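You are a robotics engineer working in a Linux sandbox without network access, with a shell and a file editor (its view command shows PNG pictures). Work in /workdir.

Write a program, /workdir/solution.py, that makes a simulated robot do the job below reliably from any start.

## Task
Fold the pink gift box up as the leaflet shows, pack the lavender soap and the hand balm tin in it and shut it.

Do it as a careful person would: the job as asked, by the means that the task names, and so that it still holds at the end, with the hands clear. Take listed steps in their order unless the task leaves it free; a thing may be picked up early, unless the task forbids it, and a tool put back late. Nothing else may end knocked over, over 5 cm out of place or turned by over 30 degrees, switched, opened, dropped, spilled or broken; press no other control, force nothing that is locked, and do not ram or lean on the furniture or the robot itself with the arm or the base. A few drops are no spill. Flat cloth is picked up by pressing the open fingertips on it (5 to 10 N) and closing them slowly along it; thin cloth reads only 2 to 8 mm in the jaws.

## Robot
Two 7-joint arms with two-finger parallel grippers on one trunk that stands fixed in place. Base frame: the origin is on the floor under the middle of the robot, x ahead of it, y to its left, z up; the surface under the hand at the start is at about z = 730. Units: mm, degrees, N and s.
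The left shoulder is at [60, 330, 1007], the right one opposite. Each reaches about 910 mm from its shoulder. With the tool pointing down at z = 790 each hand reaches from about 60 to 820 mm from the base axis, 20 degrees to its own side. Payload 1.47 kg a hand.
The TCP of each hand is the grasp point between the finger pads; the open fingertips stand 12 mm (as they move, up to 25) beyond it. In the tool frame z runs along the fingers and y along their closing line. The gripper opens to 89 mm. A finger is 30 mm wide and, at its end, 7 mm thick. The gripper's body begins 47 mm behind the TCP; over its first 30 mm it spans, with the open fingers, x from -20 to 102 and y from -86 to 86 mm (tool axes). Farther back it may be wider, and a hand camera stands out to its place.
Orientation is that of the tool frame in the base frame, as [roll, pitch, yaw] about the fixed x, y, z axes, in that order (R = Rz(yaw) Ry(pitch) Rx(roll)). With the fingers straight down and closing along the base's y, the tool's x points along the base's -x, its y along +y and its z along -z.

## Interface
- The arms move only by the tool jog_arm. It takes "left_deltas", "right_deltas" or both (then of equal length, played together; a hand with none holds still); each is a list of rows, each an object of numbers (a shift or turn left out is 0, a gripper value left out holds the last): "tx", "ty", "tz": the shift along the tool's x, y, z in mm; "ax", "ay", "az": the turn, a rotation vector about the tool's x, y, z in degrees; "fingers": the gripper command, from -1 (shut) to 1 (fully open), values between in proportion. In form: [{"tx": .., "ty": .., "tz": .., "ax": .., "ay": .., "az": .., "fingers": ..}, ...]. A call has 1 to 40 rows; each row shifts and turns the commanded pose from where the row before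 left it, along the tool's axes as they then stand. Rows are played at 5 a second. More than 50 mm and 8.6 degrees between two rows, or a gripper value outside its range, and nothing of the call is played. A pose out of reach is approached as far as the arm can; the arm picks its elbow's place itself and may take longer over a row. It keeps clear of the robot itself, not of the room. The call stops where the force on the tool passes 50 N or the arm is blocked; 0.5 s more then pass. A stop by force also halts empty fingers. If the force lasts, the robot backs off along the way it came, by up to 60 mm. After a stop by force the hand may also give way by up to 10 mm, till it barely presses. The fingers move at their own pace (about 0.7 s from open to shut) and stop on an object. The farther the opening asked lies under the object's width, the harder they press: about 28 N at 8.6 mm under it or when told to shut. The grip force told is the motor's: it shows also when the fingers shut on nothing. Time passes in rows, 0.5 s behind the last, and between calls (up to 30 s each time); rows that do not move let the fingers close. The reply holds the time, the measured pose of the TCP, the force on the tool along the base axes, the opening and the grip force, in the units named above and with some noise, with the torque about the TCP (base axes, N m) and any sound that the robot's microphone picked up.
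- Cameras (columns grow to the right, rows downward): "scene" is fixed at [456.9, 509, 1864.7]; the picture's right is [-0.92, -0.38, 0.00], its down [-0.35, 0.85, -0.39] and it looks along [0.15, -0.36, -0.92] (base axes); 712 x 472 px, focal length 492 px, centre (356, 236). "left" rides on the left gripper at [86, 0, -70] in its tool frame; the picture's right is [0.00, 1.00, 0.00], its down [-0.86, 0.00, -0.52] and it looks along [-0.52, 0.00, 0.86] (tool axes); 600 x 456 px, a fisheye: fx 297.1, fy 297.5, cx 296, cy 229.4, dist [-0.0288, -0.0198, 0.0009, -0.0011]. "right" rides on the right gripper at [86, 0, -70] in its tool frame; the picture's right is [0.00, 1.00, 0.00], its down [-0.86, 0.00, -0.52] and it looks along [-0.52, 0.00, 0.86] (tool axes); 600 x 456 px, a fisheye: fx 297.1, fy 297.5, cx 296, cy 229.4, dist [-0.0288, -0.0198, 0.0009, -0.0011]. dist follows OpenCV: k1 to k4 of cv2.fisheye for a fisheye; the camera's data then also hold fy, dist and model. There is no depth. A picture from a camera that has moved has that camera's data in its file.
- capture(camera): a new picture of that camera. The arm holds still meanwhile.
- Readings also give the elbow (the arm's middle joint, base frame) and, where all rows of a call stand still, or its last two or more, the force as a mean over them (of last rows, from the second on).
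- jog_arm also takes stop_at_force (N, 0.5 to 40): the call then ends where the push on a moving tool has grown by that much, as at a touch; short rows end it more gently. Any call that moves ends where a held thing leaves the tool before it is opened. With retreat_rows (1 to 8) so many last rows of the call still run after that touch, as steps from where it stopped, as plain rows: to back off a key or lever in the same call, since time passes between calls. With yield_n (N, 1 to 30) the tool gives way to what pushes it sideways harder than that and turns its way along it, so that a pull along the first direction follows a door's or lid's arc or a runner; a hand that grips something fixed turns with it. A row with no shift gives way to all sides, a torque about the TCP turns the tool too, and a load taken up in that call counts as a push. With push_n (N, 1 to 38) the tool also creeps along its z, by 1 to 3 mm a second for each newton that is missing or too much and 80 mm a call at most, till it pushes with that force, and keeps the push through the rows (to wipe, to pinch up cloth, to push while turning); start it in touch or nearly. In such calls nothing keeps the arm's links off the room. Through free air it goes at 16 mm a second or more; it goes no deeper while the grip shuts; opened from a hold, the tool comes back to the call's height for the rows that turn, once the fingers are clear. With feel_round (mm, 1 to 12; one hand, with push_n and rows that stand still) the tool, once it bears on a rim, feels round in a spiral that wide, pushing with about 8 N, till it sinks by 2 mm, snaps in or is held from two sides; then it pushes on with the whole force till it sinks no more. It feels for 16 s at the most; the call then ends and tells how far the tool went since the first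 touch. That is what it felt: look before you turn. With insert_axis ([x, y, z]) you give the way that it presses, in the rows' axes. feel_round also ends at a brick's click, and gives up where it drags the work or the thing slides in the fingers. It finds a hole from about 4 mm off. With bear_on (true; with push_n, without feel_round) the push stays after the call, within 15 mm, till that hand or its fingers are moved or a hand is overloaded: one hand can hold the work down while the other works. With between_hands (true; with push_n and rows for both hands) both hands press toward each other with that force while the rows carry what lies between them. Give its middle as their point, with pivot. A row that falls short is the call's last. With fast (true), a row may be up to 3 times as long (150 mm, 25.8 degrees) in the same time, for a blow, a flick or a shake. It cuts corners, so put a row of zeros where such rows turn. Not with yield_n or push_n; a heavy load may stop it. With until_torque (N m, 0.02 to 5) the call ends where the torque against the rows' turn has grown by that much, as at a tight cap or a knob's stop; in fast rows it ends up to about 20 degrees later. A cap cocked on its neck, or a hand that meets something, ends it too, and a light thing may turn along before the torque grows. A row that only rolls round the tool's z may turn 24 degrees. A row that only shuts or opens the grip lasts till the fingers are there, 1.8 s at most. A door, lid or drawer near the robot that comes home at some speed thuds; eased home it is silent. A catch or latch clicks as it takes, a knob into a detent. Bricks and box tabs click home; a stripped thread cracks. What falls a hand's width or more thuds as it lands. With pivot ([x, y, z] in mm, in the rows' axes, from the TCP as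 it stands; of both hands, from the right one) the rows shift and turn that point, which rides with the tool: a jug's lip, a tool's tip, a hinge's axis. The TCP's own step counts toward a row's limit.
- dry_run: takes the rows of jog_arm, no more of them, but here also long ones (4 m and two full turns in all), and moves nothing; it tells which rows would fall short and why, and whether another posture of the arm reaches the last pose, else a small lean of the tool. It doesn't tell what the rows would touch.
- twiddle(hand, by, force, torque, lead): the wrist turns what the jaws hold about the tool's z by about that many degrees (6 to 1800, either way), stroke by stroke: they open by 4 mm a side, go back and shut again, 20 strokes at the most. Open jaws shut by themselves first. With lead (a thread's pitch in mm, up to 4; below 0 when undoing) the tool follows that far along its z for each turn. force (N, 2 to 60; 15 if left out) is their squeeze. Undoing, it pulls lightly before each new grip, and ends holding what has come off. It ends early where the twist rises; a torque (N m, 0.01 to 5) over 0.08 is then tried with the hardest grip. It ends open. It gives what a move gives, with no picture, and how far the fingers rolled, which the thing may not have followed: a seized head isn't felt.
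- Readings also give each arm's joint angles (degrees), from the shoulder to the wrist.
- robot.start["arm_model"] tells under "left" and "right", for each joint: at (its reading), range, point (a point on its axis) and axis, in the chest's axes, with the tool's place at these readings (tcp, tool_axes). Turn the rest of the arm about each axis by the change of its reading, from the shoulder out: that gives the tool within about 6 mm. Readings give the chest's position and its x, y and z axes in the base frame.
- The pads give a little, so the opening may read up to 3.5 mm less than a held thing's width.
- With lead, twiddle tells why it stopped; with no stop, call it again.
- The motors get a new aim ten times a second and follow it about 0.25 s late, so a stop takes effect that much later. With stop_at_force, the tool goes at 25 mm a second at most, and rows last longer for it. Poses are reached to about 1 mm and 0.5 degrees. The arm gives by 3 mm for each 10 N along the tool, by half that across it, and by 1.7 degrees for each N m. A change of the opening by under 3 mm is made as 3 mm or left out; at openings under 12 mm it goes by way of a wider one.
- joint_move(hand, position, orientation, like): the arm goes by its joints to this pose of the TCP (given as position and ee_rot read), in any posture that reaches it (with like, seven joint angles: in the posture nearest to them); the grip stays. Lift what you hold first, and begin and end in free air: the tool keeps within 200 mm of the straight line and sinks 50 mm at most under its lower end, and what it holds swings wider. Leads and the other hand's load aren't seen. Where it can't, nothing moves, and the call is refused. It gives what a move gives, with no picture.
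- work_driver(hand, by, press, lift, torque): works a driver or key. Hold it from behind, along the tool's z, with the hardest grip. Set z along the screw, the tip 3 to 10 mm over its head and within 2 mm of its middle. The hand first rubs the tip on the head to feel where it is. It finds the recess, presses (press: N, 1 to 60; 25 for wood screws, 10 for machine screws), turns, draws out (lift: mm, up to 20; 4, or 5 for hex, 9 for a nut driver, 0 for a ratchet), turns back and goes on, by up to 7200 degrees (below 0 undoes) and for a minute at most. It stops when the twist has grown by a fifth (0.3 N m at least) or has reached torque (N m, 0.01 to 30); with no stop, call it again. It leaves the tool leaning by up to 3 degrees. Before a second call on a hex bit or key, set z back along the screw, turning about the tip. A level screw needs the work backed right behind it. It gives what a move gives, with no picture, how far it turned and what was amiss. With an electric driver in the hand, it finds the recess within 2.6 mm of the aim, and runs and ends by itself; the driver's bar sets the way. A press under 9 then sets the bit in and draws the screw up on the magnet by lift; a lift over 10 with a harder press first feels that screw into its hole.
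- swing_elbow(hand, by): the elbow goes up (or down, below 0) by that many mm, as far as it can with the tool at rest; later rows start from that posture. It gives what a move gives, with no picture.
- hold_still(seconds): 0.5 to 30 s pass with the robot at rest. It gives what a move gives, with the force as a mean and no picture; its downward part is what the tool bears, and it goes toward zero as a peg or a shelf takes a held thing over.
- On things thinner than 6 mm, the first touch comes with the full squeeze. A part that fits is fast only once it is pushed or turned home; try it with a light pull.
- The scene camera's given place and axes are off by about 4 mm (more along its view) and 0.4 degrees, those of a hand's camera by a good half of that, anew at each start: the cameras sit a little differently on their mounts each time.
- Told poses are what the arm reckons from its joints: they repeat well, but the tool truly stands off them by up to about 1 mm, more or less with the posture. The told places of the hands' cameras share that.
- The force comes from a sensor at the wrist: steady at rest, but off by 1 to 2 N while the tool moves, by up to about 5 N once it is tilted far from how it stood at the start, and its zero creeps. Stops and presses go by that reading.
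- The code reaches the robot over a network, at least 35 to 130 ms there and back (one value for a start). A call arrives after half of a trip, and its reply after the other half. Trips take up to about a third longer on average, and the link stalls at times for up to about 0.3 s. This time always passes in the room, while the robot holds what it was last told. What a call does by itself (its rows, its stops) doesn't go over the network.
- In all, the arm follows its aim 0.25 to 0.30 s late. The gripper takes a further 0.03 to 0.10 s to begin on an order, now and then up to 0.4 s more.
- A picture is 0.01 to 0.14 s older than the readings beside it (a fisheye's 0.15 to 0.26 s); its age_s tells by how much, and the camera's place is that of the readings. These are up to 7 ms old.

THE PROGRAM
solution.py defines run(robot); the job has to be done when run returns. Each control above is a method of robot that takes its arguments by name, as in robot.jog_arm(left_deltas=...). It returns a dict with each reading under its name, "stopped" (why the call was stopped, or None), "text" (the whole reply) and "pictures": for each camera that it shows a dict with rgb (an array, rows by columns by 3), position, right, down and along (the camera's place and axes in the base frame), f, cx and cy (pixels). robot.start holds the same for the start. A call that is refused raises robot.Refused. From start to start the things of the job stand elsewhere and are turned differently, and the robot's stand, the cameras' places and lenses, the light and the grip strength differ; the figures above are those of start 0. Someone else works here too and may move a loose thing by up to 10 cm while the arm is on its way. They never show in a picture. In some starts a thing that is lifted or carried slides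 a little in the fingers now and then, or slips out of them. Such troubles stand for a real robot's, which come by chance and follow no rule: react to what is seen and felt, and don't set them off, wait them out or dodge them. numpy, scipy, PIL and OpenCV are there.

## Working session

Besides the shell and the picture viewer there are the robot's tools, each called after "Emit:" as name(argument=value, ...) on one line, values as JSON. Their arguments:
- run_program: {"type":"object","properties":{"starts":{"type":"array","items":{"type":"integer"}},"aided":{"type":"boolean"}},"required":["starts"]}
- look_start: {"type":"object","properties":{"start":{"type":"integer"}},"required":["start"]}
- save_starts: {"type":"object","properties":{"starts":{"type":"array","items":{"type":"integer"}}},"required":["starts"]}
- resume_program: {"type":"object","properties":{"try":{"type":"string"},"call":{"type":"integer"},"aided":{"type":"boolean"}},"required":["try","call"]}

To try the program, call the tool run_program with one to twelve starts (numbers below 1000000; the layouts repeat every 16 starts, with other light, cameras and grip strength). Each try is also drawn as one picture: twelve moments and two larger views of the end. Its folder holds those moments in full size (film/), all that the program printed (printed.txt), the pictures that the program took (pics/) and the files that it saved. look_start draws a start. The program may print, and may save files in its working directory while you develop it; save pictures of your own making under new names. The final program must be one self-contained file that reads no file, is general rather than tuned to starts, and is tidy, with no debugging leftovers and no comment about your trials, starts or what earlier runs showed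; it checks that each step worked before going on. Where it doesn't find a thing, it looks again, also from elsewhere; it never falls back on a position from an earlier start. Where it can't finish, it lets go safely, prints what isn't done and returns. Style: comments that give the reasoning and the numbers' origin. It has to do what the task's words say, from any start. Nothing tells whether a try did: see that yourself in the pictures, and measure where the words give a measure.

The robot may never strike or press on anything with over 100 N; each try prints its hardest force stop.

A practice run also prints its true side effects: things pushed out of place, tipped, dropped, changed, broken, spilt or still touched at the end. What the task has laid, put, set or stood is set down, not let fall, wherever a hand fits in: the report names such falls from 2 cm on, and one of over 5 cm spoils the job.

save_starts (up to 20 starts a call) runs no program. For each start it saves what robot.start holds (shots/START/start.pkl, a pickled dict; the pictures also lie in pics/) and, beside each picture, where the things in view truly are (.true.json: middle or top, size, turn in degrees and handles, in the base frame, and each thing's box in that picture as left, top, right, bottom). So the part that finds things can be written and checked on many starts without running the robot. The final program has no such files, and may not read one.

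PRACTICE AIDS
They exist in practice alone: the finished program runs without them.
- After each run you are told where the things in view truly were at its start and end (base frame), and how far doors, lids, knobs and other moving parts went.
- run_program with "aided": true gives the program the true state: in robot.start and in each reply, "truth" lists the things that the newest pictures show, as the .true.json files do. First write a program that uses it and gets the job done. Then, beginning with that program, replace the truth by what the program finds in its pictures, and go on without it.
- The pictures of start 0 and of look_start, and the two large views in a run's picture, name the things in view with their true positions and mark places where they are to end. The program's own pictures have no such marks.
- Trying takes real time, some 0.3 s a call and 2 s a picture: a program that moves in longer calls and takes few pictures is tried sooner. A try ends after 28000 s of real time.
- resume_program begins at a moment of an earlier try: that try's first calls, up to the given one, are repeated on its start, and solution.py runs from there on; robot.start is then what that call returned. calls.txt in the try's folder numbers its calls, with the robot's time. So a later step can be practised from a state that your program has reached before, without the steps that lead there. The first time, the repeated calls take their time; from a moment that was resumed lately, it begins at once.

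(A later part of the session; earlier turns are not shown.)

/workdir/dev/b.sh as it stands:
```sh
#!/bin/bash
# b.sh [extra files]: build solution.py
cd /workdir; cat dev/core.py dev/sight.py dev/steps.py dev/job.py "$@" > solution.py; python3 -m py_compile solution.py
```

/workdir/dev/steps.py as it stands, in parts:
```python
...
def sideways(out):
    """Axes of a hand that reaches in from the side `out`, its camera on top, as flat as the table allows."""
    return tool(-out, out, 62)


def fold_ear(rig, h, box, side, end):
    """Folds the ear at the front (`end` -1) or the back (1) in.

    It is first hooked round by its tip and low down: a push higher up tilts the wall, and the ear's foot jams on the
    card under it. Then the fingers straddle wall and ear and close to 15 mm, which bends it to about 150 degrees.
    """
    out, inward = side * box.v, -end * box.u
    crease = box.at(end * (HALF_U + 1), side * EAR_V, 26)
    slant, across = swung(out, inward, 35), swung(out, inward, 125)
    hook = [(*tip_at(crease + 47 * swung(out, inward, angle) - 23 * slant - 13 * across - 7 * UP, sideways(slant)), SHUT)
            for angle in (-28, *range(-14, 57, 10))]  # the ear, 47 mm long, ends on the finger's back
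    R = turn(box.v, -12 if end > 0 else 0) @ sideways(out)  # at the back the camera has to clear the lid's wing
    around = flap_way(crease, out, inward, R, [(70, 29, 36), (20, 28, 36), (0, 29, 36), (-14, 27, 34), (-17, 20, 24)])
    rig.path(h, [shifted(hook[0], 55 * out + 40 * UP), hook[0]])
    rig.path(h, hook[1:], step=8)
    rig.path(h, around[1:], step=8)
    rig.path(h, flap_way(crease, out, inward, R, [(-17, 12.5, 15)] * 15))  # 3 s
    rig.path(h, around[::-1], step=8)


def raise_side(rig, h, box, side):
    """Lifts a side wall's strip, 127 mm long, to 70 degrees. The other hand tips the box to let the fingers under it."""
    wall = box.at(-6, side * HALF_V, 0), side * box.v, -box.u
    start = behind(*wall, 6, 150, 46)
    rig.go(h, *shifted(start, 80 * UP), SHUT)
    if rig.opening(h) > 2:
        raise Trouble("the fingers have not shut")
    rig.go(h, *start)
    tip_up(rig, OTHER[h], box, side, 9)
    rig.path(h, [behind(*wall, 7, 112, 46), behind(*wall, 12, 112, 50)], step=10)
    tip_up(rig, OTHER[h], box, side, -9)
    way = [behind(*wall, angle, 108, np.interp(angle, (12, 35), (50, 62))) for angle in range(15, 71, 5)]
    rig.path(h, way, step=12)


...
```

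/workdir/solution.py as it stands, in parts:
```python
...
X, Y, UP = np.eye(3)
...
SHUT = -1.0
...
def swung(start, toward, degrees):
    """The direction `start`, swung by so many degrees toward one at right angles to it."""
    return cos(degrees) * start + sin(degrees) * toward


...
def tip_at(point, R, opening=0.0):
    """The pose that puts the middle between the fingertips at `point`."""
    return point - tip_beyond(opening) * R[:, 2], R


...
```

```bash
cd /workdir; cat dev/job.py; cat dev/debug.py
```

```text
# -------------------------------------------------------------------------------------------------------- the job

class Job:
    """What is known of the scene, and the stages of the job, each of which goes on till it is seen to have worked."""

    def __init__(self, robot):
        self.rig = Rig(robot)
        self.mounts = {h: np.zeros(6) for h in HANDS}
        self.box = self.edge = None
        self.angles = dict.fromkeys(list(BLANK)[1:], 0.0)
        self.places = {}  # of the soap and the tin on the table, while known
        self.laid = set()  # those that have been set down in the box

    def pictures(self, hands=HANDS):
        return [View(self.rig.robot.capture(camera=h)["pictures"][h], h, self.mounts) for h in hands]

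    def watch(self, target, bearing=0.0, low=False):
        """Pictures of both hands, with the free ones at their lookouts."""
        free = [h for h in HANDS if h not in self.rig.holding]
        with suppress(Trouble):  # the first hand's move is refused if the second is in its way
            stand_by(self.rig, free[0], target, bearing, low)
        for h in free[::-1]:
            stand_by(self.rig, h, target, bearing, low)
        return self.pictures()

    def survey(self):
        """Finds the flat blank and the table's edge. Views of the blank with the hands turned tell the mounts."""
        for target in ((600, 0), (520, 120), (520, -120)):
            views = self.watch(target)
            box = search(views, self.angles, target, 272)
            for bearing in (70, -70):
                views += self.watch(box.at(60, 0, 0), bearing)
            self.box, _, quality = fit(views, box, self.angles, hands=HANDS)
            self.edge = find_edge(views)
            if quality > 0.6 and self.edge:
                self.places = {name: self.on_table(name, views[:2]) for name in SIZE}
                return
            self.mounts = {h: np.zeros(6) for h in HANDS}
        raise Trouble("the flat box or the table's edge is not to be seen")

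    def look(self, expected=None, creases=()):
        """Measures the box and these creases anew, after a step that should have led to the `expected` angles.

        The angles from before the step are tried too, and where neither fits a free box, it is sought wherever
        someone may have moved it. A later guess has to explain clearly more card than an earlier one.
        """
        guesses = [{**self.angles, **expected}, self.angles] if expected else [self.angles]
        middle = self.box.at(60 if guesses[0]["back"] < 45 else 0, 0, 0)
        for bearing in (0, 40, -40):
            views = self.watch(middle, bearing, low=guesses[0]["lid"] > 45)  # a lid ajar shows from the side
            found = [measure(views, self.box, angles, creases) for angles in guesses]
            if not self.rig.holding and all(quality < 0.65 for *_, quality in found):
                found += [measure(views, search(views, angles, self.box.o, 144), angles, creases) for angles in guesses]
            covers = np.array([cover(views, box, angles) for box, angles, _ in found])
            box, angles, quality = found[np.argmax(covers > covers.max() - 300)]
            if quality > 0.45:
                self.box, self.angles = box, angles
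                return
        raise Trouble("the box is not to be made out")

    def confirm(self):
        box, _, quality = fit(self.pictures(), self.box, self.angles)
        if quality < 0.35 or not box.near(self.box, 6, 6, 3):
            raise Trouble("the box has been moved")

    def back_off(self):
        """Takes both hands away from the work, a free one first. What is carried is set down."""
        rig = self.rig
        for h in sorted(HANDS, key=rig.holding.__contains__):
            what = rig.holding.get(h)
            if what in SIZE:
                set_down(rig, h, rig.p[h][2] - TIP - TABLE - SIZE[what][2] / 2, 4)
            elif what == WALL:
                release(rig, h, self.box)
            elif what == PRESSING:
                let_go(rig, h)
            elif is_low(rig, h):
                rig.sync(h)
                if rig.opening(h) > 1:
                    rig.grip(h, jaws(rig.opening(h) + 10))
                rig.by(h, -70 * rig.R[h][:, 2], step=15)
            rise(rig, h)

    def achieve(self, what, done, step, expected=None, creases=(), tries=3):
        """Takes a step and looks, till `done` holds."""
        for _ in range(tries):
            if done():
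                return
            try:
                step()
            except Trouble as trouble:
                print(f"While {what}, {trouble}.")
                self.back_off()
            self.look(expected, creases)
        if not done():
            raise Trouble(f"{what} did not work")

    def fold(self, what, step, expected, least):
        """Takes a step till the creases stand at their `least` angles, which are what the next fold needs."""
        self.achieve(what, lambda: all(self.angles[name] >= least[name] for name in least), step, expected, list(least))

    def on_table(self, name, views):
        """Seeks a thing on as much of the table as the hands reach."""
        return find_thing(views, name, (self.edge + 200, 0), (200, 600))

    def find(self, name):
        """Looks for a thing from over the table's middle, and then from over either side."""
        for hands, y in ((HANDS, 0), (["left"], 330), (["right"], -330)):
            for h in hands:
                stand_by(self.rig, h, (self.edge + 200, y))
            place = self.on_table(name, self.pictures(hands))
            if place:
                return place
        raise Trouble(f"the {name} is not to be seen")

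    def fetch(self, name):
        """Picks a thing up, after a close look from over it, and gives the hand that holds it."""
        place = self.places.pop(name, None)
        for _ in range(3):
            aim = place or self.find(name)
            h = "left" if aim.o[1] > 0 else "right"
            p, R = grasp(name, aim)
            come_over(self.rig, h, p, R)
            self.rig.go(h, p + 110 * UP, R, jaws(OPEN))
            place = find_thing(self.pictures([h]), name, aim.o, (130, 130))
            if place and np.linalg.norm(place.o - aim.o) < 30:
                pick(self.rig, h, name, Frame(*place.o[:2], aim.yaw + wrap(place.yaw - aim.yaw, 180)), 13)
                return h
        raise Trouble(f"the {name} is not where it was seen")

    def clear_away(self, name):
        """Sets a thing 450 mm aside: the turning blank sweeps 290 mm, and the hands that lean beside it need more."""
        def step():
            h = self.fetch(name)
            aside = Frame(self.edge + (120 if name == SOAP else 200), 450 * SIDE[h], 0)
            park(self.rig, h, aside)
            self.places[name] = find_thing(self.pictures([h]), name, aside.o, (60, 60))

        def done():
            return self.places.get(name) and abs(self.places[name].o[1]) > 420

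        self.achieve(f"moving the {name} aside", done, step, tries=5)

    def front_up(self):
        goal = Frame(self.edge + HALF_U + 21, 0, 0)  # 40 mm of the front wall overhang

        def pull():
            way, tracks = plan_drag(self.box, goal, self.edge)
            drag(self.rig, way, tracks, self.confirm)
            self.box = way[-1]

        def step():
            self.achieve("pulling the blank to the table's edge", lambda: self.box.near(goal, 7, 40, 4), pull, tries=7)
            fold_front(self.rig, self.box, self.confirm)

        # Overfolding a wall splays its ears a little.
        expected = {"front": 88, ("front ear", 1): -13, ("front ear", -1): -13}
        self.fold("raising the front wall", step, expected, {"front": 82})

    def back_up(self):
        """From here on the lid is toward the robot, so the box's side 1 is on the robot's right."""
        goal = Frame(min(self.edge + 200, 625), -40, 180)  # the tuck flap overhangs, the front wall is within reach

        def turn_round():
            take_front(self.rig, "right", self.box, 35, tool(-self.box.v), 2, self.confirm)
            carry(self.rig, "right", self.box, goal)
            self.box = goal
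            self.rig.grip("right", jaws(20))
            let_go(self.rig, "right")

        def step():
            self.achieve("turning the blank round", lambda: self.box.near(goal, 8, 30, 4), turn_round)
            fold_back(self.rig, self.box, self.confirm)

        expected = {"back": 88, ("back ear", 1): -9, ("back ear", -1): -9}
        self.fold("raising the back wall", step, expected, {"back": 82})

    def locked(self):
        """Both tabs have clicked home. Nothing else in this job clicks."""
        return self.rig.clicks >= 2

    def station(self, y=0.0):
        """Where the box stands wholly on the table and both hands reach all round it."""
        return Frame(np.clip(525, self.edge + 105, self.edge + 170), y, 180)

    def hold(self, h, goal):
        """Takes the front wall, leaning out to the hand's own side to leave the other one room, and goes to `goal`."""
        box, out = self.box, -SIDE[h] * self.box.v
        take_front(self.rig, h, box, -25 * SIDE[h], tool(-out, out, 42), 0 if self.locked() else 2, self.confirm)
        if not box.near(goal, 10, 20, 5):
            carry(self.rig, h, box, goal)
            self.box = goal

    def let_loose(self):
        for h in list(self.rig.holding):
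            release(self.rig, h, self.box)
            self.look()

    def leave_at_station(self, y=0.0):
        goal = self.station(y)
        self.let_loose()
        if not self.box.near(goal, 25, 25, 10):
            self.hold("left" if self.box.o[1] + y > 0 else "right", goal)
            self.let_loose()

    def get_ready(self, side):
        """One hand holds the box at its station. The other comes to that side of it, and is returned."""
        holder, worker = HANDS if side > 0 else HANDS[::-1]
        if holder not in self.rig.holding:
            self.let_loose()
            self.hold(holder, self.station())
            self.look()
        out = side * self.box.v
        come_over(self.rig, worker, self.box.o + 200 * out, sideways(out))
        return worker

    def ears_in(self, side):
        least = {(ear, side): 80 for ear in EARS}

        def step():
            h = self.get_ready(side)
            for end, ear in zip((-1, 1), least):
                if self.angles[ear] < least[ear]:
                    fold_ear(self.rig, h, self.box, side, end)

        self.fold("folding the ears in", step, dict.fromkeys(least, 86), least)

    def side_up(self, side):
        def step():
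            h = self.get_ready(side)
            creased = min(self.angles["outer", side], self.angles["top", side]) > 35
            if not creased:
                raise_side(self.rig, h, self.box, side)
            roll_side(self.rig, h, self.box, side, creased)

        # A wall whose tab has not found its slot springs back to about 50 degrees.
        expected = {("outer", side): 90, ("top", side): 86, ("inner", side): 94}
        self.fold("folding a side wall", step, expected, {("outer", side): 82})

    def lock(self):
        hands = cycle(HANDS)

        def step():
            h = next(hands)
            self.leave_at_station()
            press_tab(self.rig, h, self.box, -SIDE[h], self.confirm)

        self.achieve("pressing the tabs home", self.locked, step, tries=6)

    def in_box(self, name):
        """A thing's place in the box, or None. Nothing else there has its colour, so a part of it is enough."""
        place = find_thing(self.watch(self.box.o), name, self.box.o, (70, 70), TABLE + CARD, least=0.2)
        return place if place and np.all(np.abs(self.box.of(place.o)[:2]) < (HALF_U, WING_V)) else None

    def put_in(self, name):
        v = -27 if name == SOAP else 30  # a finger fits between the two, and the knuckles between the walls

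        def step():
            place = self.places[name] = self.places.get(name) or self.find(name)
            # The hand needs 200 mm from the box's middle, so the box makes way for a thing that lies nearer.
            y = place.o[1]
            self.leave_at_station(min(0, y - 200) if y > self.box.o[1] else max(0, y + 200))
            pack(self.rig, self.fetch(name), self.box, v)
            self.laid.add(name)

        self.achieve(f"packing the {name}", lambda: self.in_box(name), step, tries=5)
        try:
            self.achieve(f"laying the {name} straight", lambda: name in self.laid, lambda: self.lay(name, v), tries=7)
        except Trouble as trouble:
            print(f"The {name} stays in the box as it fell: {trouble}.")

    def lay(self, name, v):
        """The next step for a thing that has slipped into the box: make room for the fingers, then lay it at v."""
        box, h = self.box, "right" if v > 0 else "left"
        place, other = self.in_box(name), self.in_box(SOAP if name == TIN else TIN)
        free, aside = berth(box, 20 * np.sign(v)), berth(box, -47 * np.sign(v))
        if not place:
            raise Trouble(f"the {name} is not to be seen in the box")
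        if other and not other.near(aside, 8, 6, 15):
            nudge(self.rig, OTHER[h], box, other, aside)
        elif not place.near(free, 8, 4, 15):
            nudge(self.rig, h, box, place, free)
        else:
            lay_again(self.rig, h, box, name, place, v)
            self.laid.add(name)

    def flaps_in(self, side):
        least = {"tuck": 50, ("wing", side): 84}  # a wing that stands wider lands on the side wall's top

        def step():
            h = self.get_ready(side)
            if self.angles["tuck"] < least["tuck"]:
                crease_tuck(self.rig, h, self.box, side)
            if self.angles["wing", side] < least["wing", side]:
                fold_wing(self.rig, h, self.box, side)

        self.fold("folding the lid's flaps", step, {"tuck": 62, ("wing", side): 90}, least)

    def shut(self):
        def step():
            self.leave_at_station()
            shut_lid(self.rig, "right", self.box, self.angles["lid"], self.confirm)

        self.fold("shutting the lid", step, {"lid": 90, "tuck": 89}, {"lid": 85})


def run(robot):
    job = Job(robot)
    # The sides are so ordered that the hand that holds the box changes as seldom as possible.
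    stages = [("find the box", job.survey),
              ("move the soap aside", job.clear_away, SOAP),
              ("move the tin aside", job.clear_away, TIN),
              ("raise the front wall", job.front_up),
              ("raise the back wall", job.back_up),
              ("fold the right ears in", job.ears_in, -1),
              ("fold the left ears in", job.ears_in, 1),
              ("fold the left wall", job.side_up, 1),
              ("fold the right wall", job.side_up, -1),
              ("press the tabs home", job.lock),
              ("pack the soap", job.put_in, SOAP),
              ("pack the tin", job.put_in, TIN),
              ("fold the tuck flap and the right wing", job.flaps_in, -1),
              ("fold the left wing", job.flaps_in, 1),
              ("shut the lid", job.shut)]
    for k, (_, stage, *arguments) in enumerate(stages):
        try:
            stage(*arguments)
        except Trouble as trouble:
            print(f"Stopped: {trouble}. Not done: {', '.join(name for name, *_ in stages[k:])}.")
            with suppress(Trouble):
                job.back_off()
            return
    print("The box is folded, packed and shut.")


# ---- dev hooks
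import pickle, sys
np.set_printoptions(precision=1,suppress=True,linewidth=250)
def sh(n): return ''.join(w[0] for w in n.split()[3:]) if len(n.split())>4 else n.split()[-1]
def kn(k): return k if isinstance(k,str) else ''.join(w[0] for w in k[0].split())+'+-'[k[1]<0]
NM={'front wall':'front','back wall':'back','lid':'lid','tuck flap':'tuck'}
for s_,n_ in ((1,'left'),(-1,'right')):
    for a_,b_ in (('front ear','front ear'),('back ear','back ear'),('lid wing','wing'),('outer wall','outer'),('wall top','top'),('inner wall','inner')): NM[f'pink gift box {n_} {a_}'[14:]]=(b_,s_)
def tb(d):
    if 'pink gift box' not in d: return None
    b=d['pink gift box']; y=np.radians(b['yaw']+90)
    ref={'back wall':(51,0),'front wall':(-51,0),'left outer wall':(0,85.8),'right outer wall':(0,-85.8)}
    A=[(0,0)];Q=[b['centre'][:2]]
    for n,p in ref.items():
        if 'pink gift box '+n in d: A.append(p);Q.append(d['pink gift box '+n]['pivot'][:2])
    A=np.array(A,float)@[1,1j];Q=np.array(Q)@[1,1j]
    k=np.sum((Q-Q.mean())*np.conj(A-A.mean()))+15000*np.exp(1j*y); k/=abs(k); c=Q.mean()-k*A.mean()
    return Frame(c.real,c.imag,np.degrees(np.angle(k)))
QS=False
class Spy:
    def __init__(s,r):
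        s.r=r; s.start=r.start; s.Refused=r.Refused; s.pos={}; s.ang={}; s.last=r.start; s.n=0; s.log=open('spy.txt','w'); s.looks=[]; s.views=[]; s.truth={}; s.peak={}
        if 'arm_model' not in r.start:
            o=pickle.load(open('/workdir/shots/5/start.pkl','rb')); r.start['arm_model']=o['arm_model']; r.start['chest position']=o['chest position']
        s.note(r.start,'start')
    def note(s,o,n):
        l=o if 'left_position' in o else s.last; ch=''
        f=sys._getframe(2); st=[]
        while f and len(st)<2:
            if f.f_code.co_name not in ('call','play','path','go','by','grip','feel','ease','dwell','swing_to','<listcomp>','<lambda>','pictures','step','w'): st.append(f'{f.f_code.co_name}:{f.f_lineno}' if not st else f.f_code.co_name)
            f=f.f_back
        for t in o.get('truth',[]):
            if t['name'] in ('pink gift box',SOAP,TIN):
                c=np.r_[t['centre'],t['yaw'],t.get('tilt',0)]; old=s.pos.get(t['name'])
                if old is None or np.abs(c-old).max()>1.5:
                    ch+=f" {t['name'][:4]}{c.astype(int)}"; s.pos[t['name']]=c
                    if old is not None and np.linalg.norm((c-old)[:3])>12:
                        d=[min(np.linalg.norm(np.array(k[h+'_position'])-old[:3]) for h in HANDS) for k in (s.last,l)]
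                        if d[0]>(200 if 'box' in t['name'] else 45): print(f"  MOVED {t['name']} {old}->{c} call {s.n} {st} tcp dist {d[0]:.0f}->{d[1]:.0f}")
            elif 'now' in t:
                k=NM[t['name'][14:]]
                if abs(t['now']-s.ang.get(k,0))>1.5: ch+=f" {kn(k)}={t['now']:.0f}"; s.ang[k]=t['now']
        hs=[h for h in HANDS if np.linalg.norm(np.subtract(l[h+'_position'],s.last[h+'_position']))>.5 or abs(l[h+'_opening']-s.last[h+'_opening'])>.5 or np.linalg.norm(l[h+'_wrist_force'])>4]
        for h in HANDS: k=st[0].split(':')[0]; s.peak[k]=max(s.peak.get(k,0),round(np.linalg.norm(l[h+'_wrist_force'])))
        s.last=l
        print(s.n,l['time'],*st,*[f"{h[0]}{np.array(l[h+'_position']).astype(int)} F{np.array(l[h+'_wrist_force']).round().astype(int)} o{l[h+'_opening']}" for h in hs],(o.get('stopped') or '')[:70],o.get('heard') or '',ch,*[x[:200] for x in o.get('text','').split('\n') if n in('jog_arm','joint_move') and x.strip() and not x.startswith(('left','right','time','chest','stop','heard'))],*[f"Q{h[0]}{np.round(l[h+'_joint angles']).astype(int)}" for h in hs if QS],file=s.log,flush=True)
    def __getattr__(s,n):
        def f(**k):
            o=getattr(s.r,n)(**k); s.n+=1; s.note(o,n)
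            if n=='capture':
                v=dict(o['pictures'][k['camera']]); v['name']=k['camera']; s.views.append(v); s.truth.update({t['name']:t for t in o.get('truth',[])})
            else: s.views=[]; s.truth={}
            return o
        return f
def hook(cls,name,after):
    fn=getattr(cls,name)
    def w(self,*a,**k):
        try: o=fn(self,*a,**k)
        except Trouble as e: after(self,name+'FAIL',None,a); raise
        after(self,name,o,a); return o
    setattr(cls,name,w)
LASTFIT=[]; QUAL={}
_fit=fit
def fit(*a,**k):
    o=_fit(*a,**k); LASTFIT[:]=o; QUAL[id(o[0])]=o[2]; return o
def logged(job,name,o,a):
    s=job.rig.robot; T=tb(s.truth); b=job.box if name in('look','survey') else (LASTFIT[0] if LASTFIT else None)
    s.looks.append(dict(tag=name,views=s.views[-2:],truth=s.truth,time=s.last['time'],call=s.n,true_angles=dict(s.ang),state=(job.box and (*job.box.o[:2],job.box.yaw),dict(job.angles),dict(job.mounts),job.edge,dict(job.rig.holding)),clicks=job.rig.clicks))
    pickle.dump(s.looks[-1],open(f'look_{len(s.looks)-1}.pkl','wb'))
    if name.startswith(('in_box','on_table')): print('  SEE',a[0],o and (o.o[:2],o.yaw),s.truth.get(a[0],{}).get('centre'),file=s.log,flush=True); return
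    cr=a[1] if len(a)>1 else ()
    print('  SEE',name,len(s.looks)-1,b and np.r_[b.o[:2],wrap(b.yaw)],'err',T and b and np.r_[(b.o-T.o)[:2],wrap(b.yaw-T.yaw)],f'q={QUAL.get(id(b),0):.2f}' if LASTFIT else '',*[f'{kn(k)}={job.angles[k]:.0f}/{s.ang.get(k,0):.0f}' for k in cr],file=s.log,flush=True)
for n_ in ('look','confirm','survey','in_box','on_table'): hook(Job,n_,logged)
_run=run
def run(robot):
    s=Spy(robot)
    try: _run(s)
    finally:
        print('peaks',{k:v for k,v in s.peak.items() if v>8},'end',*[f'{kn(k)}={v:.0f}' for k,v in s.ang.items()])

def resumed(robot,run_,k):
    """A Job in the state that look k of that run left."""
    s=Spy(robot); j=Job(s); l=pickle.load(open(f'/workdir/runs/{run_}/look_{k}.pkl','rb')); b,ang,m,e,hold=l['state']; j.rig.clicks=l.get('clicks',0)
    j.box=Frame(*b); j.angles=ang; j.mounts.update(m); j.edge=e; j.rig.holding.update(hold); return j
```

```bash
cd /workdir; python3 - <<'E'
s=open('dev/steps.py').read()
s=s.replace('''    hook = [(*tip_at(crease + 47 * swung(out, inward, angle) - 23 * slant - 13 * across - 7 * UP, sideways(slant)), SHUT)
            for angle in (-28, *range(-14, 57, 10))]  # the ear, 47 mm long, ends on the finger's back
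''','''    centre = crease - 23 * slant - 13 * across - 7 * UP  # the ear, 47 mm long, ends on the finger's back
    hook = [(*tip_at(centre + 47 * swung(out, inward, angle), sideways(slant)), SHUT)
            for angle in (-28, *range(-14, 57, 10))]
''')
s=s.replace('''"""Lifts a side wall's strip, 127 mm long, to 70 degrees. The other hand tips the box to let the fingers under it."""''','''"""Lifts a side wall's strip, 127 mm long, to 70 degrees. The other hand tips the box to let the fingers under."""''')
open('dev/steps.py','w').write(s)
E
dev/b.sh; awk 'length>120{print FILENAME": "FNR}' solution.py
cat > dev/names.py <<'E'
import symtable, builtins, ast, sys
src=open('/workdir/solution.py').read()
top=symtable.symtable(src,'s','exec')
defined={s.get_name() for s in top.get_symbols() if s.is_assigned() or s.is_imported() or s.is_namespace()}
used=set()
def walk(t):
    for s in t.get_symbols():
        n=s.get_name()
        if s.is_referenced() and (s.is_global() or t is top):
            used.add(n)
            if n not in defined and not hasattr(builtins,n): print('UNDEFINED',n,t.get_name())
        if t is not top and t.get_type()=='function' and s.is_local() and not s.is_referenced() and n!='_':
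            def inner(c): return any((n in c.get_identifiers() and c.lookup(n).is_free()) for c in c.get_children())
            if not inner(t): print('unused local',n,t.get_name())
    for c in t.get_children(): walk(c)
walk(top); print('unused globals',defined-used)
tree=ast.parse(src); attrs={n.attr for n in ast.walk(tree) if isinstance(n,ast.Attribute) and isinstance(n.ctx,ast.Load)}
for c in tree.body:
    if isinstance(c,ast.ClassDef):
        for f in c.body:
            if isinstance(f,ast.FunctionDef) and f.name not in attrs and not f.name.startswith('__'): print('unused method',c.name,f.name)
E
python3 dev/names.py; dev/b.sh dev/debug.py
```

```text
unused local self way_to
unused local goal way_to
unused local spin way_to
unused local .0 genexpr
unused local ahead rim
unused local mounts misses
unused local points misses
unused local .0 genexpr
unused local pinks search
unused local .0 genexpr
unused local .0 genexpr
unused local .0 genexpr
unused local grid find_edge
unused local height find_thing
unused local .0 genexpr
unused local .0 genexpr
unused local newtons press
unused local .0 genexpr
unused local edge plan_drag
unused local spot plan_drag
unused local tracks drag
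unused local R drag
unused local turns drag
unused local grip carry
unused local R carry
unused local tip release
unused local away release
unused local crease flap_way
unused local out flap_way
unused local inward flap_way
unused local R flap_way
unused local centre fold_ear
unused local .0 genexpr
unused local self pictures
unused local creases look
unused local views look
unused local .0 genexpr
unused local .0 genexpr
unused local .0 genexpr
unused globals {'_', 'trace', 'run'}
```

Emit:
run_program(starts=[26,27,29,30,31,28], aided=true)

```text
start 26: the program ran to its end; ended at 752 s after 426 calls; force stops 0; side effects: none; picture: runs/055_start26/film.png
truly, at the start (base frame, mm): pink gift box middle [560.0, 48.0, 731.0], turned -106.0 degrees; lavender soap middle [633.0, 289.0, 739.0], turned -112.0 degrees; pink gift box inside top [564.0, 47.0, 732.0], turned -106.0 degrees; hand balm tin middle [621.0, -380.0, 739.0], turned -87.0 degrees; pink gift box right inner wall middle [511.0, -128.0, 731.0], turned to -0.0 degrees (shut 90.0, open 0.0); pink gift box right wall top middle [520.0, -97.0, 731.0], turned to -0.0 degrees (shut 90.0, open 0.0); pink gift box right front ear middle [454.0, -32.0, 731.0], turned to -0.0 degrees (shut 90.0, open 0.0); pink gift box right outer wall middle [529.0, -64.0, 731.0], turned to -0.0 degrees (shut 90.0, open 0.0); pink gift box right back ear middle [609.0, -75.0, 731.0], turned to 0.0 degrees (shut 90.0, open 0.0); pink gift box left front ear middle [512.0, 172.0, 731.0], turned to -0.0 degrees (shut 90.0, open 0.0); pink gift box front wall middle [482.0, 70.0, 731.0], turned to 0.0 degrees (shut 90.0, open 0.0); pink gift box left outer wall middle [592.0, 161.0, 731.0],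 turned to -0.0 degrees (shut 90.0, open 0.0); pink gift box left wall top middle [601.0, 193.0, 731.0], turned to -0.0 degrees (shut 90.0, open 0.0); pink gift box right lid wing middle [691.0, -93.0, 731.0], turned to 0.0 degrees (shut 90.0, open 0.0); pink gift box back wall middle [640.0, 26.0, 731.0], turned to -0.0 degrees (shut 90.0, open 0.0); pink gift box left inner wall middle [610.0, 224.0, 731.0], turned to -0.0 degrees (shut 90.0, open 0.0)
truly, at the end (base frame, mm): pink gift box right wall top middle [524.0, 83.0, 793.0], turned to 88.0 degrees (shut 90.0, open 0.0); pink gift box left wall top middle [523.0, -85.0, 793.0], turned to 87.9 degrees (shut 90.0, open 0.0); pink gift box right outer wall middle [524.0, 85.0, 762.0], turned to 89.6 degrees (shut 90.0, open 0.0); pink gift box left outer wall middle [523.0, -87.0, 762.0], turned to 89.6 degrees (shut 90.0, open 0.0); pink gift box right inner wall middle [524.0, 80.0, 763.0], turned to 91.4 degrees (shut 90.0, open 0.0); pink gift box left lid wing middle [523.0, -78.0, 768.0], turned to 90.5 degrees (shut 90.0, open 0.0); pink gift box left inner wall middle [523.0, -82.0, 763.0], turned to 91.4 degrees (shut 90.0, open 0.0); pink gift box lid middle [523.0, -1.0, 791.0], turned to 91.1 degrees (shut 90.0, open 0.0); pink gift box back wall middle [473.0, -1.0, 762.0], turned to 91.2 degrees (shut 90.0, open 0.0); pink gift box front wall middle [575.0, -2.0, 762.0], turned to 89.2 degrees (shut 90.0, open 0.0)
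truly, parts that move: pink gift box right inner wall turns from 90 (shut) to 0 (open) degrees: -0 at the start, -0 to 100 on the way, 91.4 at the end; pink gift box right wall top turns from 90 (shut) to 0 (open) degrees: -0 at the start, -0.3 to 100.9 on the way, 88 at the end; pink gift box right front ear turns from 90 (shut) to 0 (open) degrees: -0 at the start, -16.7 to 151.1 on the way, 89.4 at the end; pink gift box right outer wall turns from 90 (shut) to 0 (open) degrees: -0 at the start, -0.5 to 90.4 on the way, 89.6 at the end; pink gift box right back ear turns from 90 (shut) to 0 (open) degrees: 0 at the start, -23.1 to 152.6 on the way, 89.4 at the end; pink gift box left front ear turns from 90 (shut) to 0 (open) degrees: -0 at the start, -16.7 to 150 on the way, 89.4 at the end; pink gift box front wall turns from 90 (shut) to 0 (open) degrees: 0 at the start, 0 to 145.5 on the way, 89.2 at the end; pink gift box left outer wall turns from 90 (shut) to 0 (open) degrees: -0 at the start, -0 to 90.4 on the way, 89.6 at the end
The box is folded, packed and shut.
peaks {'drag': 10, 'press': 16, 'fold_front': 14, 'overfold': 14, 'fold_back': 14} end front=90 fe-=89 fe+=90 back=91 be-=89 be+=90 o-=89 i+=92 t+=88 o+=90 i-=93 t-=87 tuck=88 w-=90 lid=91 w+=91

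start 27: the program ran to its end; ended at 710 s after 412 calls; force stops 0; side effects: none; picture: runs/055_start27/film.png
truly, at the start (base frame, mm): pink gift box middle [586.0, -58.0, 731.0], turned -39.0 degrees; lavender soap middle [625.0, 297.0, 739.0], turned -67.0 degrees; pink gift box inside top [589.0, -54.0, 732.0], turned -39.0 degrees; hand balm tin middle [662.0, -334.0, 739.0], turned -77.0 degrees; pink gift box left inner wall middle [444.0, 58.0, 731.0], turned to -0.0 degrees (shut 90.0, open 0.0); pink gift box left wall top middle [469.0, 37.0, 731.0], turned to -0.0 degrees (shut 90.0, open 0.0); pink gift box left back ear middle [555.0, 71.0, 731.0], turned to 0.0 degrees (shut 90.0, open 0.0); pink gift box left lid wing middle [611.0, 133.0, 731.0], turned to 0.0 degrees (shut 90.0, open 0.0); pink gift box left outer wall middle [495.0, 16.0, 731.0], turned to -0.0 degrees (shut 90.0, open 0.0); pink gift box left front ear middle [453.0, -53.0, 731.0], turned to -0.0 degrees (shut 90.0, open 0.0); pink gift box back wall middle [638.0, 6.0, 731.0], turned to -0.0 degrees (shut 90.0, open 0.0); pink gift box lid middle [689.0, 69.0, 731.0], turned to -0.0 degrees (shut 90.0, open 0.0); pink gift box tuck flap middle [738.0, 129.0, 731.0], turned to -0.0 degrees (shut 90.0, open 0.0); pink gift box front wall middle [535.0, -121.0, 731.0], turned to 0.0 degrees (shut 90.0, open 0.0)
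truly, at the end (base frame, mm): pink gift box right wall top middle [563.0, 82.0, 793.0], turned to 88.2 degrees (shut 90.0, open 0.0); pink gift box left wall top middle [564.0, -85.0, 793.0], turned to 88.5 degrees (shut 90.0, open 0.0); pink gift box right outer wall middle [563.0, 85.0, 762.0], turned to 89.6 degrees (shut 90.0, open 0.0); pink gift box right inner wall middle [563.0, 79.0, 763.0], turned to 91.1 degrees (shut 90.0, open 0.0); pink gift box left outer wall middle [564.0, -87.0, 762.0], turned to 89.6 degrees (shut 90.0, open 0.0); pink gift box left inner wall middle [564.0, -82.0, 763.0], turned to 90.8 degrees (shut 90.0, open 0.0); pink gift box lid middle [564.0, -1.0, 791.0], turned to 91.1 degrees (shut 90.0, open 0.0); pink gift box back wall middle [514.0, -2.0, 762.0], turned to 91.2 degrees (shut 90.0, open 0.0); pink gift box front wall middle [615.0, -1.0, 762.0], turned to 89.2 degrees (shut 90.0, open 0.0)
truly, parts that move: pink gift box left inner wall turns from 90 (shut) to 0 (open) degrees: -0 at the start, -0 to 96 on the way, 90.8 at the end; pink gift box left wall top turns from 90 (shut) to 0 (open) degrees: -0 at the start, -0 to 101.8 on the way, 88.5 at the end; pink gift box left back ear turns from 90 (shut) to 0 (open) degrees: 0 at the start, -20.2 to 155.3 on the way, 89.5 at the end; pink gift box left lid wing turns from 90 (shut) to 0 (open) degrees: 0 at the start, -1.4 to 158.7 on the way, 89.8 at the end; pink gift box left outer wall turns from 90 (shut) to 0 (open) degrees: -0 at the start, -0 to 90.4 on the way, 89.6 at the end; pink gift box left front ear turns from 90 (shut) to 0 (open) degrees: -0 at the start, -25.3 to 152.7 on the way, 89.4 at the end; pink gift box back wall turns from 90 (shut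) to 0 (open) degrees: -0 at the start, -0 to 149.4 on the way, 91.2 at the end; pink gift box lid turns from 90 (shut) to 0 (open) degrees: -0 at the start, -1.8 to 91.1 on the way, 91.1 at the end
The box is folded, packed and shut.
peaks {'drag': 10, 'press': 15, 'fold_front': 15, 'overfold': 15, 'fold_back': 14} end front=90 fe-=90 fe+=90 back=91 be-=90 be+=90 o-=90 i+=91 t+=88 o+=90 i-=91 t-=88 tuck=88 lid=91 w-=91 w+=90

start 29: the program ran to its end; ended at 744 s after 444 calls; force stops 0; side effects: none; picture: runs/055_start29/film.png
truly, at the start (base frame, mm): pink gift box middle [581.0, 11.0, 731.0], turned -121.0 degrees; lavender soap middle [597.0, 308.0, 739.0], turned 88.0 degrees; pink gift box inside top [584.0, 9.0, 732.0], turned -121.0 degrees; hand balm tin middle [603.0, -326.0, 739.0], turned -60.0 degrees; pink gift box right inner wall middle [486.0, -146.0, 731.0], turned to -0.0 degrees (shut 90.0, open 0.0); pink gift box right wall top middle [503.0, -118.0, 731.0], turned to -0.0 degrees (shut 90.0, open 0.0); pink gift box right outer wall middle [520.0, -89.0, 731.0], turned to -0.0 degrees (shut 90.0, open 0.0); pink gift box right front ear middle [457.0, -38.0, 731.0], turned to -0.0 degrees (shut 90.0, open 0.0); pink gift box right back ear middle [595.0, -121.0, 731.0], turned to 0.0 degrees (shut 90.0, open 0.0); pink gift box right lid wing middle [669.0, -160.0, 731.0], turned to 0.0 degrees (shut 90.0, open 0.0); pink gift box front wall middle [511.0, 53.0, 731.0], turned to 0.0 degrees (shut 90.0, open 0.0); pink gift box back wall middle [651.0, -32.0, 731.0], turned to -0.0 degrees (shut 90.0, open 0.0)
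truly, at the end (base frame, mm): pink gift box right wall top middle [525.0, 84.0, 793.0], turned to 88.2 degrees (shut 90.0, open 0.0); pink gift box left wall top middle [523.0, -84.0, 793.0], turned to 88.4 degrees (shut 90.0, open 0.0); pink gift box right outer wall middle [525.0, 86.0, 762.0], turned to 89.6 degrees (shut 90.0, open 0.0); pink gift box right lid wing middle [525.0, 78.0, 768.0], turned to 89.1 degrees (shut 90.0, open 0.0); pink gift box right inner wall middle [525.0, 81.0, 763.0], turned to 91.2 degrees (shut 90.0, open 0.0); pink gift box left outer wall middle [523.0, -86.0, 762.0], turned to 89.6 degrees (shut 90.0, open 0.0); pink gift box left inner wall middle [523.0, -81.0, 763.0], turned to 90.9 degrees (shut 90.0, open 0.0); pink gift box lid middle [524.0, 0.0, 791.0], turned to 91.1 degrees (shut 90.0, open 0.0); pink gift box back wall middle [474.0, 0.0, 762.0], turned to 91.2 degrees (shut 90.0, open 0.0); pink gift box front wall middle [576.0, 0.0, 762.0], turned to 89.2 degrees (shut 90.0, open 0.0)
truly, parts that move: pink gift box right inner wall turns from 90 (shut) to 0 (open) degrees: -0 at the start, -0 to 100.4 on the way, 91.2 at the end; pink gift box right wall top turns from 90 (shut) to 0 (open) degrees: -0 at the start, -0.3 to 101.6 on the way, 88.2 at the end; pink gift box right outer wall turns from 90 (shut) to 0 (open) degrees: -0 at the start, -0 to 90.4 on the way, 89.6 at the end; pink gift box right front ear turns from 90 (shut) to 0 (open) degrees: -0 at the start, -21.4 to 149.6 on the way, 89.4 at the end; pink gift box right back ear turns from 90 (shut) to 0 (open) degrees: 0 at the start, -21.9 to 153.7 on the way, 89.5 at the end; pink gift box right lid wing turns from 90 (shut) to 0 (open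) degrees: 0 at the start, -0.1 to 157.4 on the way, 89.1 at the end; pink gift box front wall turns from 90 (shut) to 0 (open) degrees: 0 at the start, 0 to 147 on the way, 89.2 at the end; pink gift box back wall turns from 90 (shut) to 0 (open) degrees: -0 at the start, -0 to 150 on the way, 91.2 at the end
The box is folded, packed and shut.
peaks {'drag': 10, 'press': 16, 'fold_front': 15, 'overfold': 13, 'fold_back': 15} end front=90 fe-=90 fe+=90 back=91 be-=90 be+=90 o-=90 i+=91 t+=88 o+=90 i-=91 t-=88 tuck=88 lid=91 w-=88 w+=89

start 30: the program ran to its end; ended at 704 s after 463 calls; force stops 0; side effects: none; picture: runs/055_start30/film.png
truly, at the start (base frame, mm): pink gift box middle [552.0, 116.0, 731.0], turned -132.0 degrees; lavender soap middle [566.0, 408.0, 739.0], turned 57.0 degrees; pink gift box inside top [555.0, 113.0, 732.0], turned -132.0 degrees; hand balm tin middle [547.0, -243.0, 739.0], turned -75.0 degrees; pink gift box right inner wall middle [429.0, -20.0, 731.0], turned to -0.0 degrees (shut 90.0, open 0.0); pink gift box right wall top middle [451.0, 4.0, 731.0], turned to -0.0 degrees (shut 90.0, open 0.0); pink gift box right back ear middle [540.0, -16.0, 731.0], turned to 0.0 degrees (shut 90.0, open 0.0); pink gift box right outer wall middle [473.0, 29.0, 731.0], turned to -0.0 degrees (shut 90.0, open 0.0); pink gift box right lid wing middle [605.0, -69.0, 731.0], turned to 0.0 degrees (shut 90.0, open 0.0); pink gift box right front ear middle [421.0, 91.0, 731.0], turned to -0.0 degrees (shut 90.0, open 0.0); pink gift box front wall middle [491.0, 171.0, 731.0], turned to 0.0 degrees (shut 90.0, open 0.0); pink gift box back wall middle [613.0, 61.0, 731.0], turned to -0.0 degrees (shut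 90.0, open 0.0); pink gift box left front ear middle [563.0, 248.0, 731.0], turned to -0.0 degrees (shut 90.0, open 0.0); pink gift box lid middle [672.0, 7.0, 731.0], turned to -0.0 degrees (shut 90.0, open 0.0); pink gift box left outer wall middle [630.0, 203.0, 731.0], turned to -0.0 degrees (shut 90.0, open 0.0); pink gift box tuck flap middle [730.0, -46.0, 731.0], turned to -0.0 degrees (shut 90.0, open 0.0)
truly, at the end (base frame, mm): hand balm tin middle [552.0, -450.0, 739.0], turned -75.0 degrees; pink gift box right wall top middle [518.0, 85.0, 793.0], turned to 87.9 degrees (shut 90.0, open 0.0); pink gift box left wall top middle [518.0, -83.0, 793.0], turned to 87.7 degrees (shut 90.0, open 0.0); pink gift box right outer wall middle [518.0, 87.0, 762.0], turned to 89.6 degrees (shut 90.0, open 0.0); pink gift box right lid wing middle [518.0, 79.0, 768.0], turned to 89.5 degrees (shut 90.0, open 0.0); pink gift box right inner wall middle [518.0, 82.0, 763.0], turned to 91.4 degrees (shut 90.0, open 0.0); pink gift box left outer wall middle [518.0, -85.0, 762.0], turned to 89.6 degrees (shut 90.0, open 0.0); pink gift box left inner wall middle [518.0, -80.0, 763.0], turned to 91.6 degrees (shut 90.0, open 0.0); pink gift box lid middle [519.0, 1.0, 791.0], turned to 91.1 degrees (shut 90.0, open 0.0); pink gift box back wall middle [468.0, 1.0, 762.0], turned to 91.2 degrees (shut 90.0, open 0.0); pink gift box front wall middle [570.0, 1.0, 762.0], turned to 89.2 degrees (shut 90.0, open 0.0); gift box leaflet middle [914.0, 112.0, 863.0], turned -98.0 degrees
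truly, parts that move: pink gift box right inner wall turns from 90 (shut) to 0 (open) degrees: -0 at the start, -0 to 96.3 on the way, 91.4 at the end; pink gift box right wall top turns from 90 (shut) to 0 (open) degrees: -0 at the start, -0.3 to 101.9 on the way, 87.9 at the end; pink gift box right back ear turns from 90 (shut) to 0 (open) degrees: 0 at the start, -18.8 to 153.2 on the way, 89.5 at the end; pink gift box right outer wall turns from 90 (shut) to 0 (open) degrees: -0 at the start, -0 to 90.4 on the way, 89.6 at the end; pink gift box right lid wing turns from 90 (shut) to 0 (open) degrees: 0 at the start, 0 to 157.8 on the way, 89.5 at the end; pink gift box right front ear turns from 90 (shut) to 0 (open) degrees: -0 at the start, -23.6 to 148.3 on the way, 89.4 at the end; pink gift box front wall turns from 90 (shut) to 0 (open) degrees: 0 at the start, 0 to 147.8 on the way, 89.2 at the end; pink gift box back wall turns from 90 (shut) to 0 (open) degrees: -0 at the start, -0.1 to 148.9 on the way, 91.2 at the end
While laying the hand balm tin straight, the hand balm tin is not to be seen in the box.
While laying the hand balm tin straight, the hand balm tin is not to be seen in the box.
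While laying the hand balm tin straight, the hand balm tin is not to be seen in the box.
While laying the hand balm tin straight, the hand balm tin is not to be seen in the box.
While laying the hand balm tin straight, the hand balm tin is not to be seen in the box.
While laying the hand balm tin straight, the hand balm tin is not to be seen in the box.
The hand balm tin stays in the box as it fell: laying the hand balm tin straight did not work.
The box is folded, packed and shut.
peaks {'drag': 11, 'press': 15, 'fold_front': 14, 'overfold': 13, 'fold_back': 15} end front=89 fe-=90 fe+=90 back=91 be-=90 be+=90 o-=90 i+=93 t+=86 o+=90 i-=92 t-=88 tuck=88 w-=90 lid=91 w+=88

start 31: the program ran to its end; ended at 736 s after 475 calls; force stops 0; side effects: none; picture: runs/055_start31/film.png
truly, at the start (base frame, mm): pink gift box middle [472.0, 24.0, 731.0], turned -84.0 degrees; lavender soap middle [514.0, 354.0, 739.0], turned -150.0 degrees; pink gift box inside top [476.0, 24.0, 732.0], turned -84.0 degrees; hand balm tin middle [589.0, -244.0, 739.0], turned -83.0 degrees; pink gift box left inner wall middle [453.0, 205.0, 731.0], turned to -0.0 degrees (shut 90.0, open 0.0); pink gift box right inner wall middle [491.0, -158.0, 731.0], turned to -0.0 degrees (shut 90.0, open 0.0); pink gift box right wall top middle [488.0, -126.0, 731.0], turned to -0.0 degrees (shut 90.0, open 0.0); pink gift box left wall top middle [456.0, 173.0, 731.0], turned to -0.0 degrees (shut 90.0, open 0.0); pink gift box right front ear middle [403.0, -90.0, 731.0], turned to -0.0 degrees (shut 90.0, open 0.0); pink gift box right outer wall middle [484.0, -93.0, 731.0], turned to -0.0 degrees (shut 90.0, open 0.0); pink gift box left outer wall middle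 [460.0, 140.0, 731.0], turned to -0.0 degrees (shut 90.0, open 0.0); pink gift box left back ear middle [541.0, 137.0, 731.0], turned to 0.0 degrees (shut 90.0, open 0.0); pink gift box left front ear middle [381.0, 120.0, 731.0], turned to -0.0 degrees (shut 90.0, open 0.0); pink gift box right back ear middle [563.0, -73.0, 731.0], turned to 0.0 degrees (shut 90.0, open 0.0); pink gift box front wall middle [391.0, 15.0, 731.0], turned to 0.0 degrees (shut 90.0, open 0.0); pink gift box left lid wing middle [624.0, 141.0, 731.0], turned to 0.0 degrees (shut 90.0, open 0.0)
truly, at the end (base frame, mm): hand balm tin middle [553.0, -450.0, 739.0], turned -78.0 degrees; pink gift box right wall top middle [525.0, 86.0, 793.0], turned to 87.9 degrees (shut 90.0, open 0.0); pink gift box left wall top middle [525.0, -82.0, 793.0], turned to 87.8 degrees (shut 90.0, open 0.0); pink gift box right outer wall middle [525.0, 88.0, 762.0], turned to 89.6 degrees (shut 90.0, open 0.0); pink gift box left outer wall middle [525.0, -84.0, 762.0], turned to 89.6 degrees (shut 90.0, open 0.0); pink gift box left inner wall middle [525.0, -79.0, 763.0], turned to 91.5 degrees (shut 90.0, open 0.0); pink gift box right inner wall middle [525.0, 83.0, 763.0], turned to 91.4 degrees (shut 90.0, open 0.0); pink gift box lid middle [525.0, 2.0, 791.0], turned to 91.1 degrees (shut 90.0, open 0.0); pink gift box back wall middle [474.0, 2.0, 762.0], turned to 91.2 degrees (shut 90.0, open 0.0); pink gift box front wall middle [576.0, 2.0, 762.0], turned to 89.2 degrees (shut 90.0, open 0.0); gift box leaflet middle [894.0, 78.0, 863.0], turned -92.0 degrees
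truly, parts that move: pink gift box left inner wall turns from 90 (shut) to 0 (open) degrees: -0 at the start, -0 to 106.9 on the way, 91.5 at the end; pink gift box right inner wall turns from 90 (shut) to 0 (open) degrees: -0 at the start, -0 to 105.9 on the way, 91.4 at the end; pink gift box right wall top turns from 90 (shut) to 0 (open) degrees: -0 at the start, -0.3 to 100.5 on the way, 87.9 at the end; pink gift box left wall top turns from 90 (shut) to 0 (open) degrees: -0 at the start, -0 to 101 on the way, 87.8 at the end; pink gift box right front ear turns from 90 (shut) to 0 (open) degrees: -0 at the start, -24.3 to 149.2 on the way, 89.4 at the end; pink gift box right outer wall turns from 90 (shut) to 0 (open) degrees: -0 at the start, -0.4 to 90.4 on the way, 89.6 at the end; pink gift box left outer wall turns from 90 (shut) to 0 (open) degrees: -0 at the start, -0 to 90.4 on the way, 89.6 at the end; pink gift box left back ear turns from 90 (shut) to 0 (open) degrees: 0 at the start, -16.5 to 154.8 on the way, 89.5 at the end
While moving the hand balm tin aside, the hand balm tin slipped from the right hand.
While laying the hand balm tin straight, the hand balm tin is not to be seen in the box.
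While laying the hand balm tin straight, the hand balm tin is not to be seen in the box.
While laying the hand balm tin straight, the hand balm tin is not to be seen in the box.
While laying the hand balm tin straight, the hand balm tin is not to be seen in the box.
While laying the hand balm tin straight, the hand balm tin is not to be seen in the box.
While laying the hand balm tin straight, the hand balm tin is not to be seen in the box.
The hand balm tin stays in the box as it fell: laying the hand balm tin straight did not work.
The box is folded, packed and shut.
peaks {'drag': 10, 'press': 15, 'fold_front': 13, 'overfold': 15, 'fold_back': 15} end front=90 fe-=90 fe+=90 back=91 be-=90 be+=90 o-=90 i+=92 t+=88 o+=90 i-=92 t-=88 tuck=88 lid=91 w-=91 w+=90

start 28: the program ran to its end; ended at 728 s after 434 calls; force stops 0; side effects: none; picture: runs/055_start28/film.png
truly, at the start (base frame, mm): pink gift box middle [618.0, -38.0, 731.0], turned -114.0 degrees; lavender soap middle [715.0, 367.0, 739.0], turned -133.0 degrees; pink gift box inside top [622.0, -40.0, 732.0], turned -114.0 degrees; hand balm tin middle [617.0, -288.0, 739.0], turned -95.0 degrees; pink gift box right inner wall middle [542.0, -204.0, 731.0], turned to -0.0 degrees (shut 90.0, open 0.0); pink gift box right front ear middle [501.0, -101.0, 731.0], turned to -0.0 degrees (shut 90.0, open 0.0); pink gift box right wall top middle [556.0, -175.0, 731.0], turned to -0.0 degrees (shut 90.0, open 0.0); pink gift box right outer wall middle [570.0, -145.0, 731.0], turned to -0.0 degrees (shut 90.0, open 0.0); pink gift box right back ear middle [648.0, -168.0, 731.0], turned to 0.0 degrees (shut 90.0, open 0.0); pink gift box front wall middle [544.0, -4.0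, 731.0], turned to 0.0 degrees (shut 90.0, open 0.0); pink gift box right lid wing middle [725.0, -197.0, 731.0], turned to 0.0 degrees (shut 90.0, open 0.0); pink gift box back wall middle [693.0, -72.0, 731.0], turned to -0.0 degrees (shut 90.0, open 0.0)
truly, at the end (base frame, mm): pink gift box right wall top middle [557.0, 82.0, 793.0], turned to 88.2 degrees (shut 90.0, open 0.0); pink gift box left wall top middle [559.0, -86.0, 793.0], turned to 87.9 degrees (shut 90.0, open 0.0); pink gift box right outer wall middle [557.0, 84.0, 762.0], turned to 89.6 degrees (shut 90.0, open 0.0); pink gift box right inner wall middle [557.0, 79.0, 763.0], turned to 91.2 degrees (shut 90.0, open 0.0); pink gift box left outer wall middle [559.0, -88.0, 762.0], turned to 89.6 degrees (shut 90.0, open 0.0); pink gift box left inner wall middle [559.0, -83.0, 763.0], turned to 91.4 degrees (shut 90.0, open 0.0); pink gift box lid middle [558.0, -2.0, 791.0], turned to 91.1 degrees (shut 90.0, open 0.0); pink gift box back wall middle [508.0, -3.0, 762.0], turned to 91.2 degrees (shut 90.0, open 0.0); pink gift box front wall middle [610.0, -1.0, 762.0], turned to 89.2 degrees (shut 90.0, open 0.0)
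truly, parts that move: pink gift box right inner wall turns from 90 (shut) to 0 (open) degrees: -0 at the start, -0 to 95.7 on the way, 91.2 at the end; pink gift box right front ear turns from 90 (shut) to 0 (open) degrees: -0 at the start, -23.4 to 149.8 on the way, 89.4 at the end; pink gift box right wall top turns from 90 (shut) to 0 (open) degrees: -0 at the start, -0.3 to 100.7 on the way, 88.2 at the end; pink gift box right outer wall turns from 90 (shut) to 0 (open) degrees: -0 at the start, -0 to 90.4 on the way, 89.6 at the end; pink gift box right back ear turns from 90 (shut) to 0 (open) degrees: 0 at the start, -21.3 to 152.7 on the way, 89.5 at the end; pink gift box front wall turns from 90 (shut) to 0 (open) degrees: 0 at the start, 0 to 147.8 on the way, 89.2 at the end; pink gift box right lid wing turns from 90 (shut) to 0 (open) degrees: 0 at the start, -1.1 to 156.3 on the way, 89.1 at the end; pink gift box back wall turns from 90 (shut) to 0 (open) degrees: -0 at the start, -0 to 149.8 on the way, 91.2 at the end
The box is folded, packed and shut.
peaks {'drag': 11, 'press': 15, 'fold_front': 15, 'overfold': 14, 'fold_back': 15} end front=90 fe-=90 fe+=90 back=91 be-=90 be+=90 o-=89 i+=92 t+=87 o+=90 i-=91 t-=88 tuck=88 w-=89 lid=91 w+=90
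```

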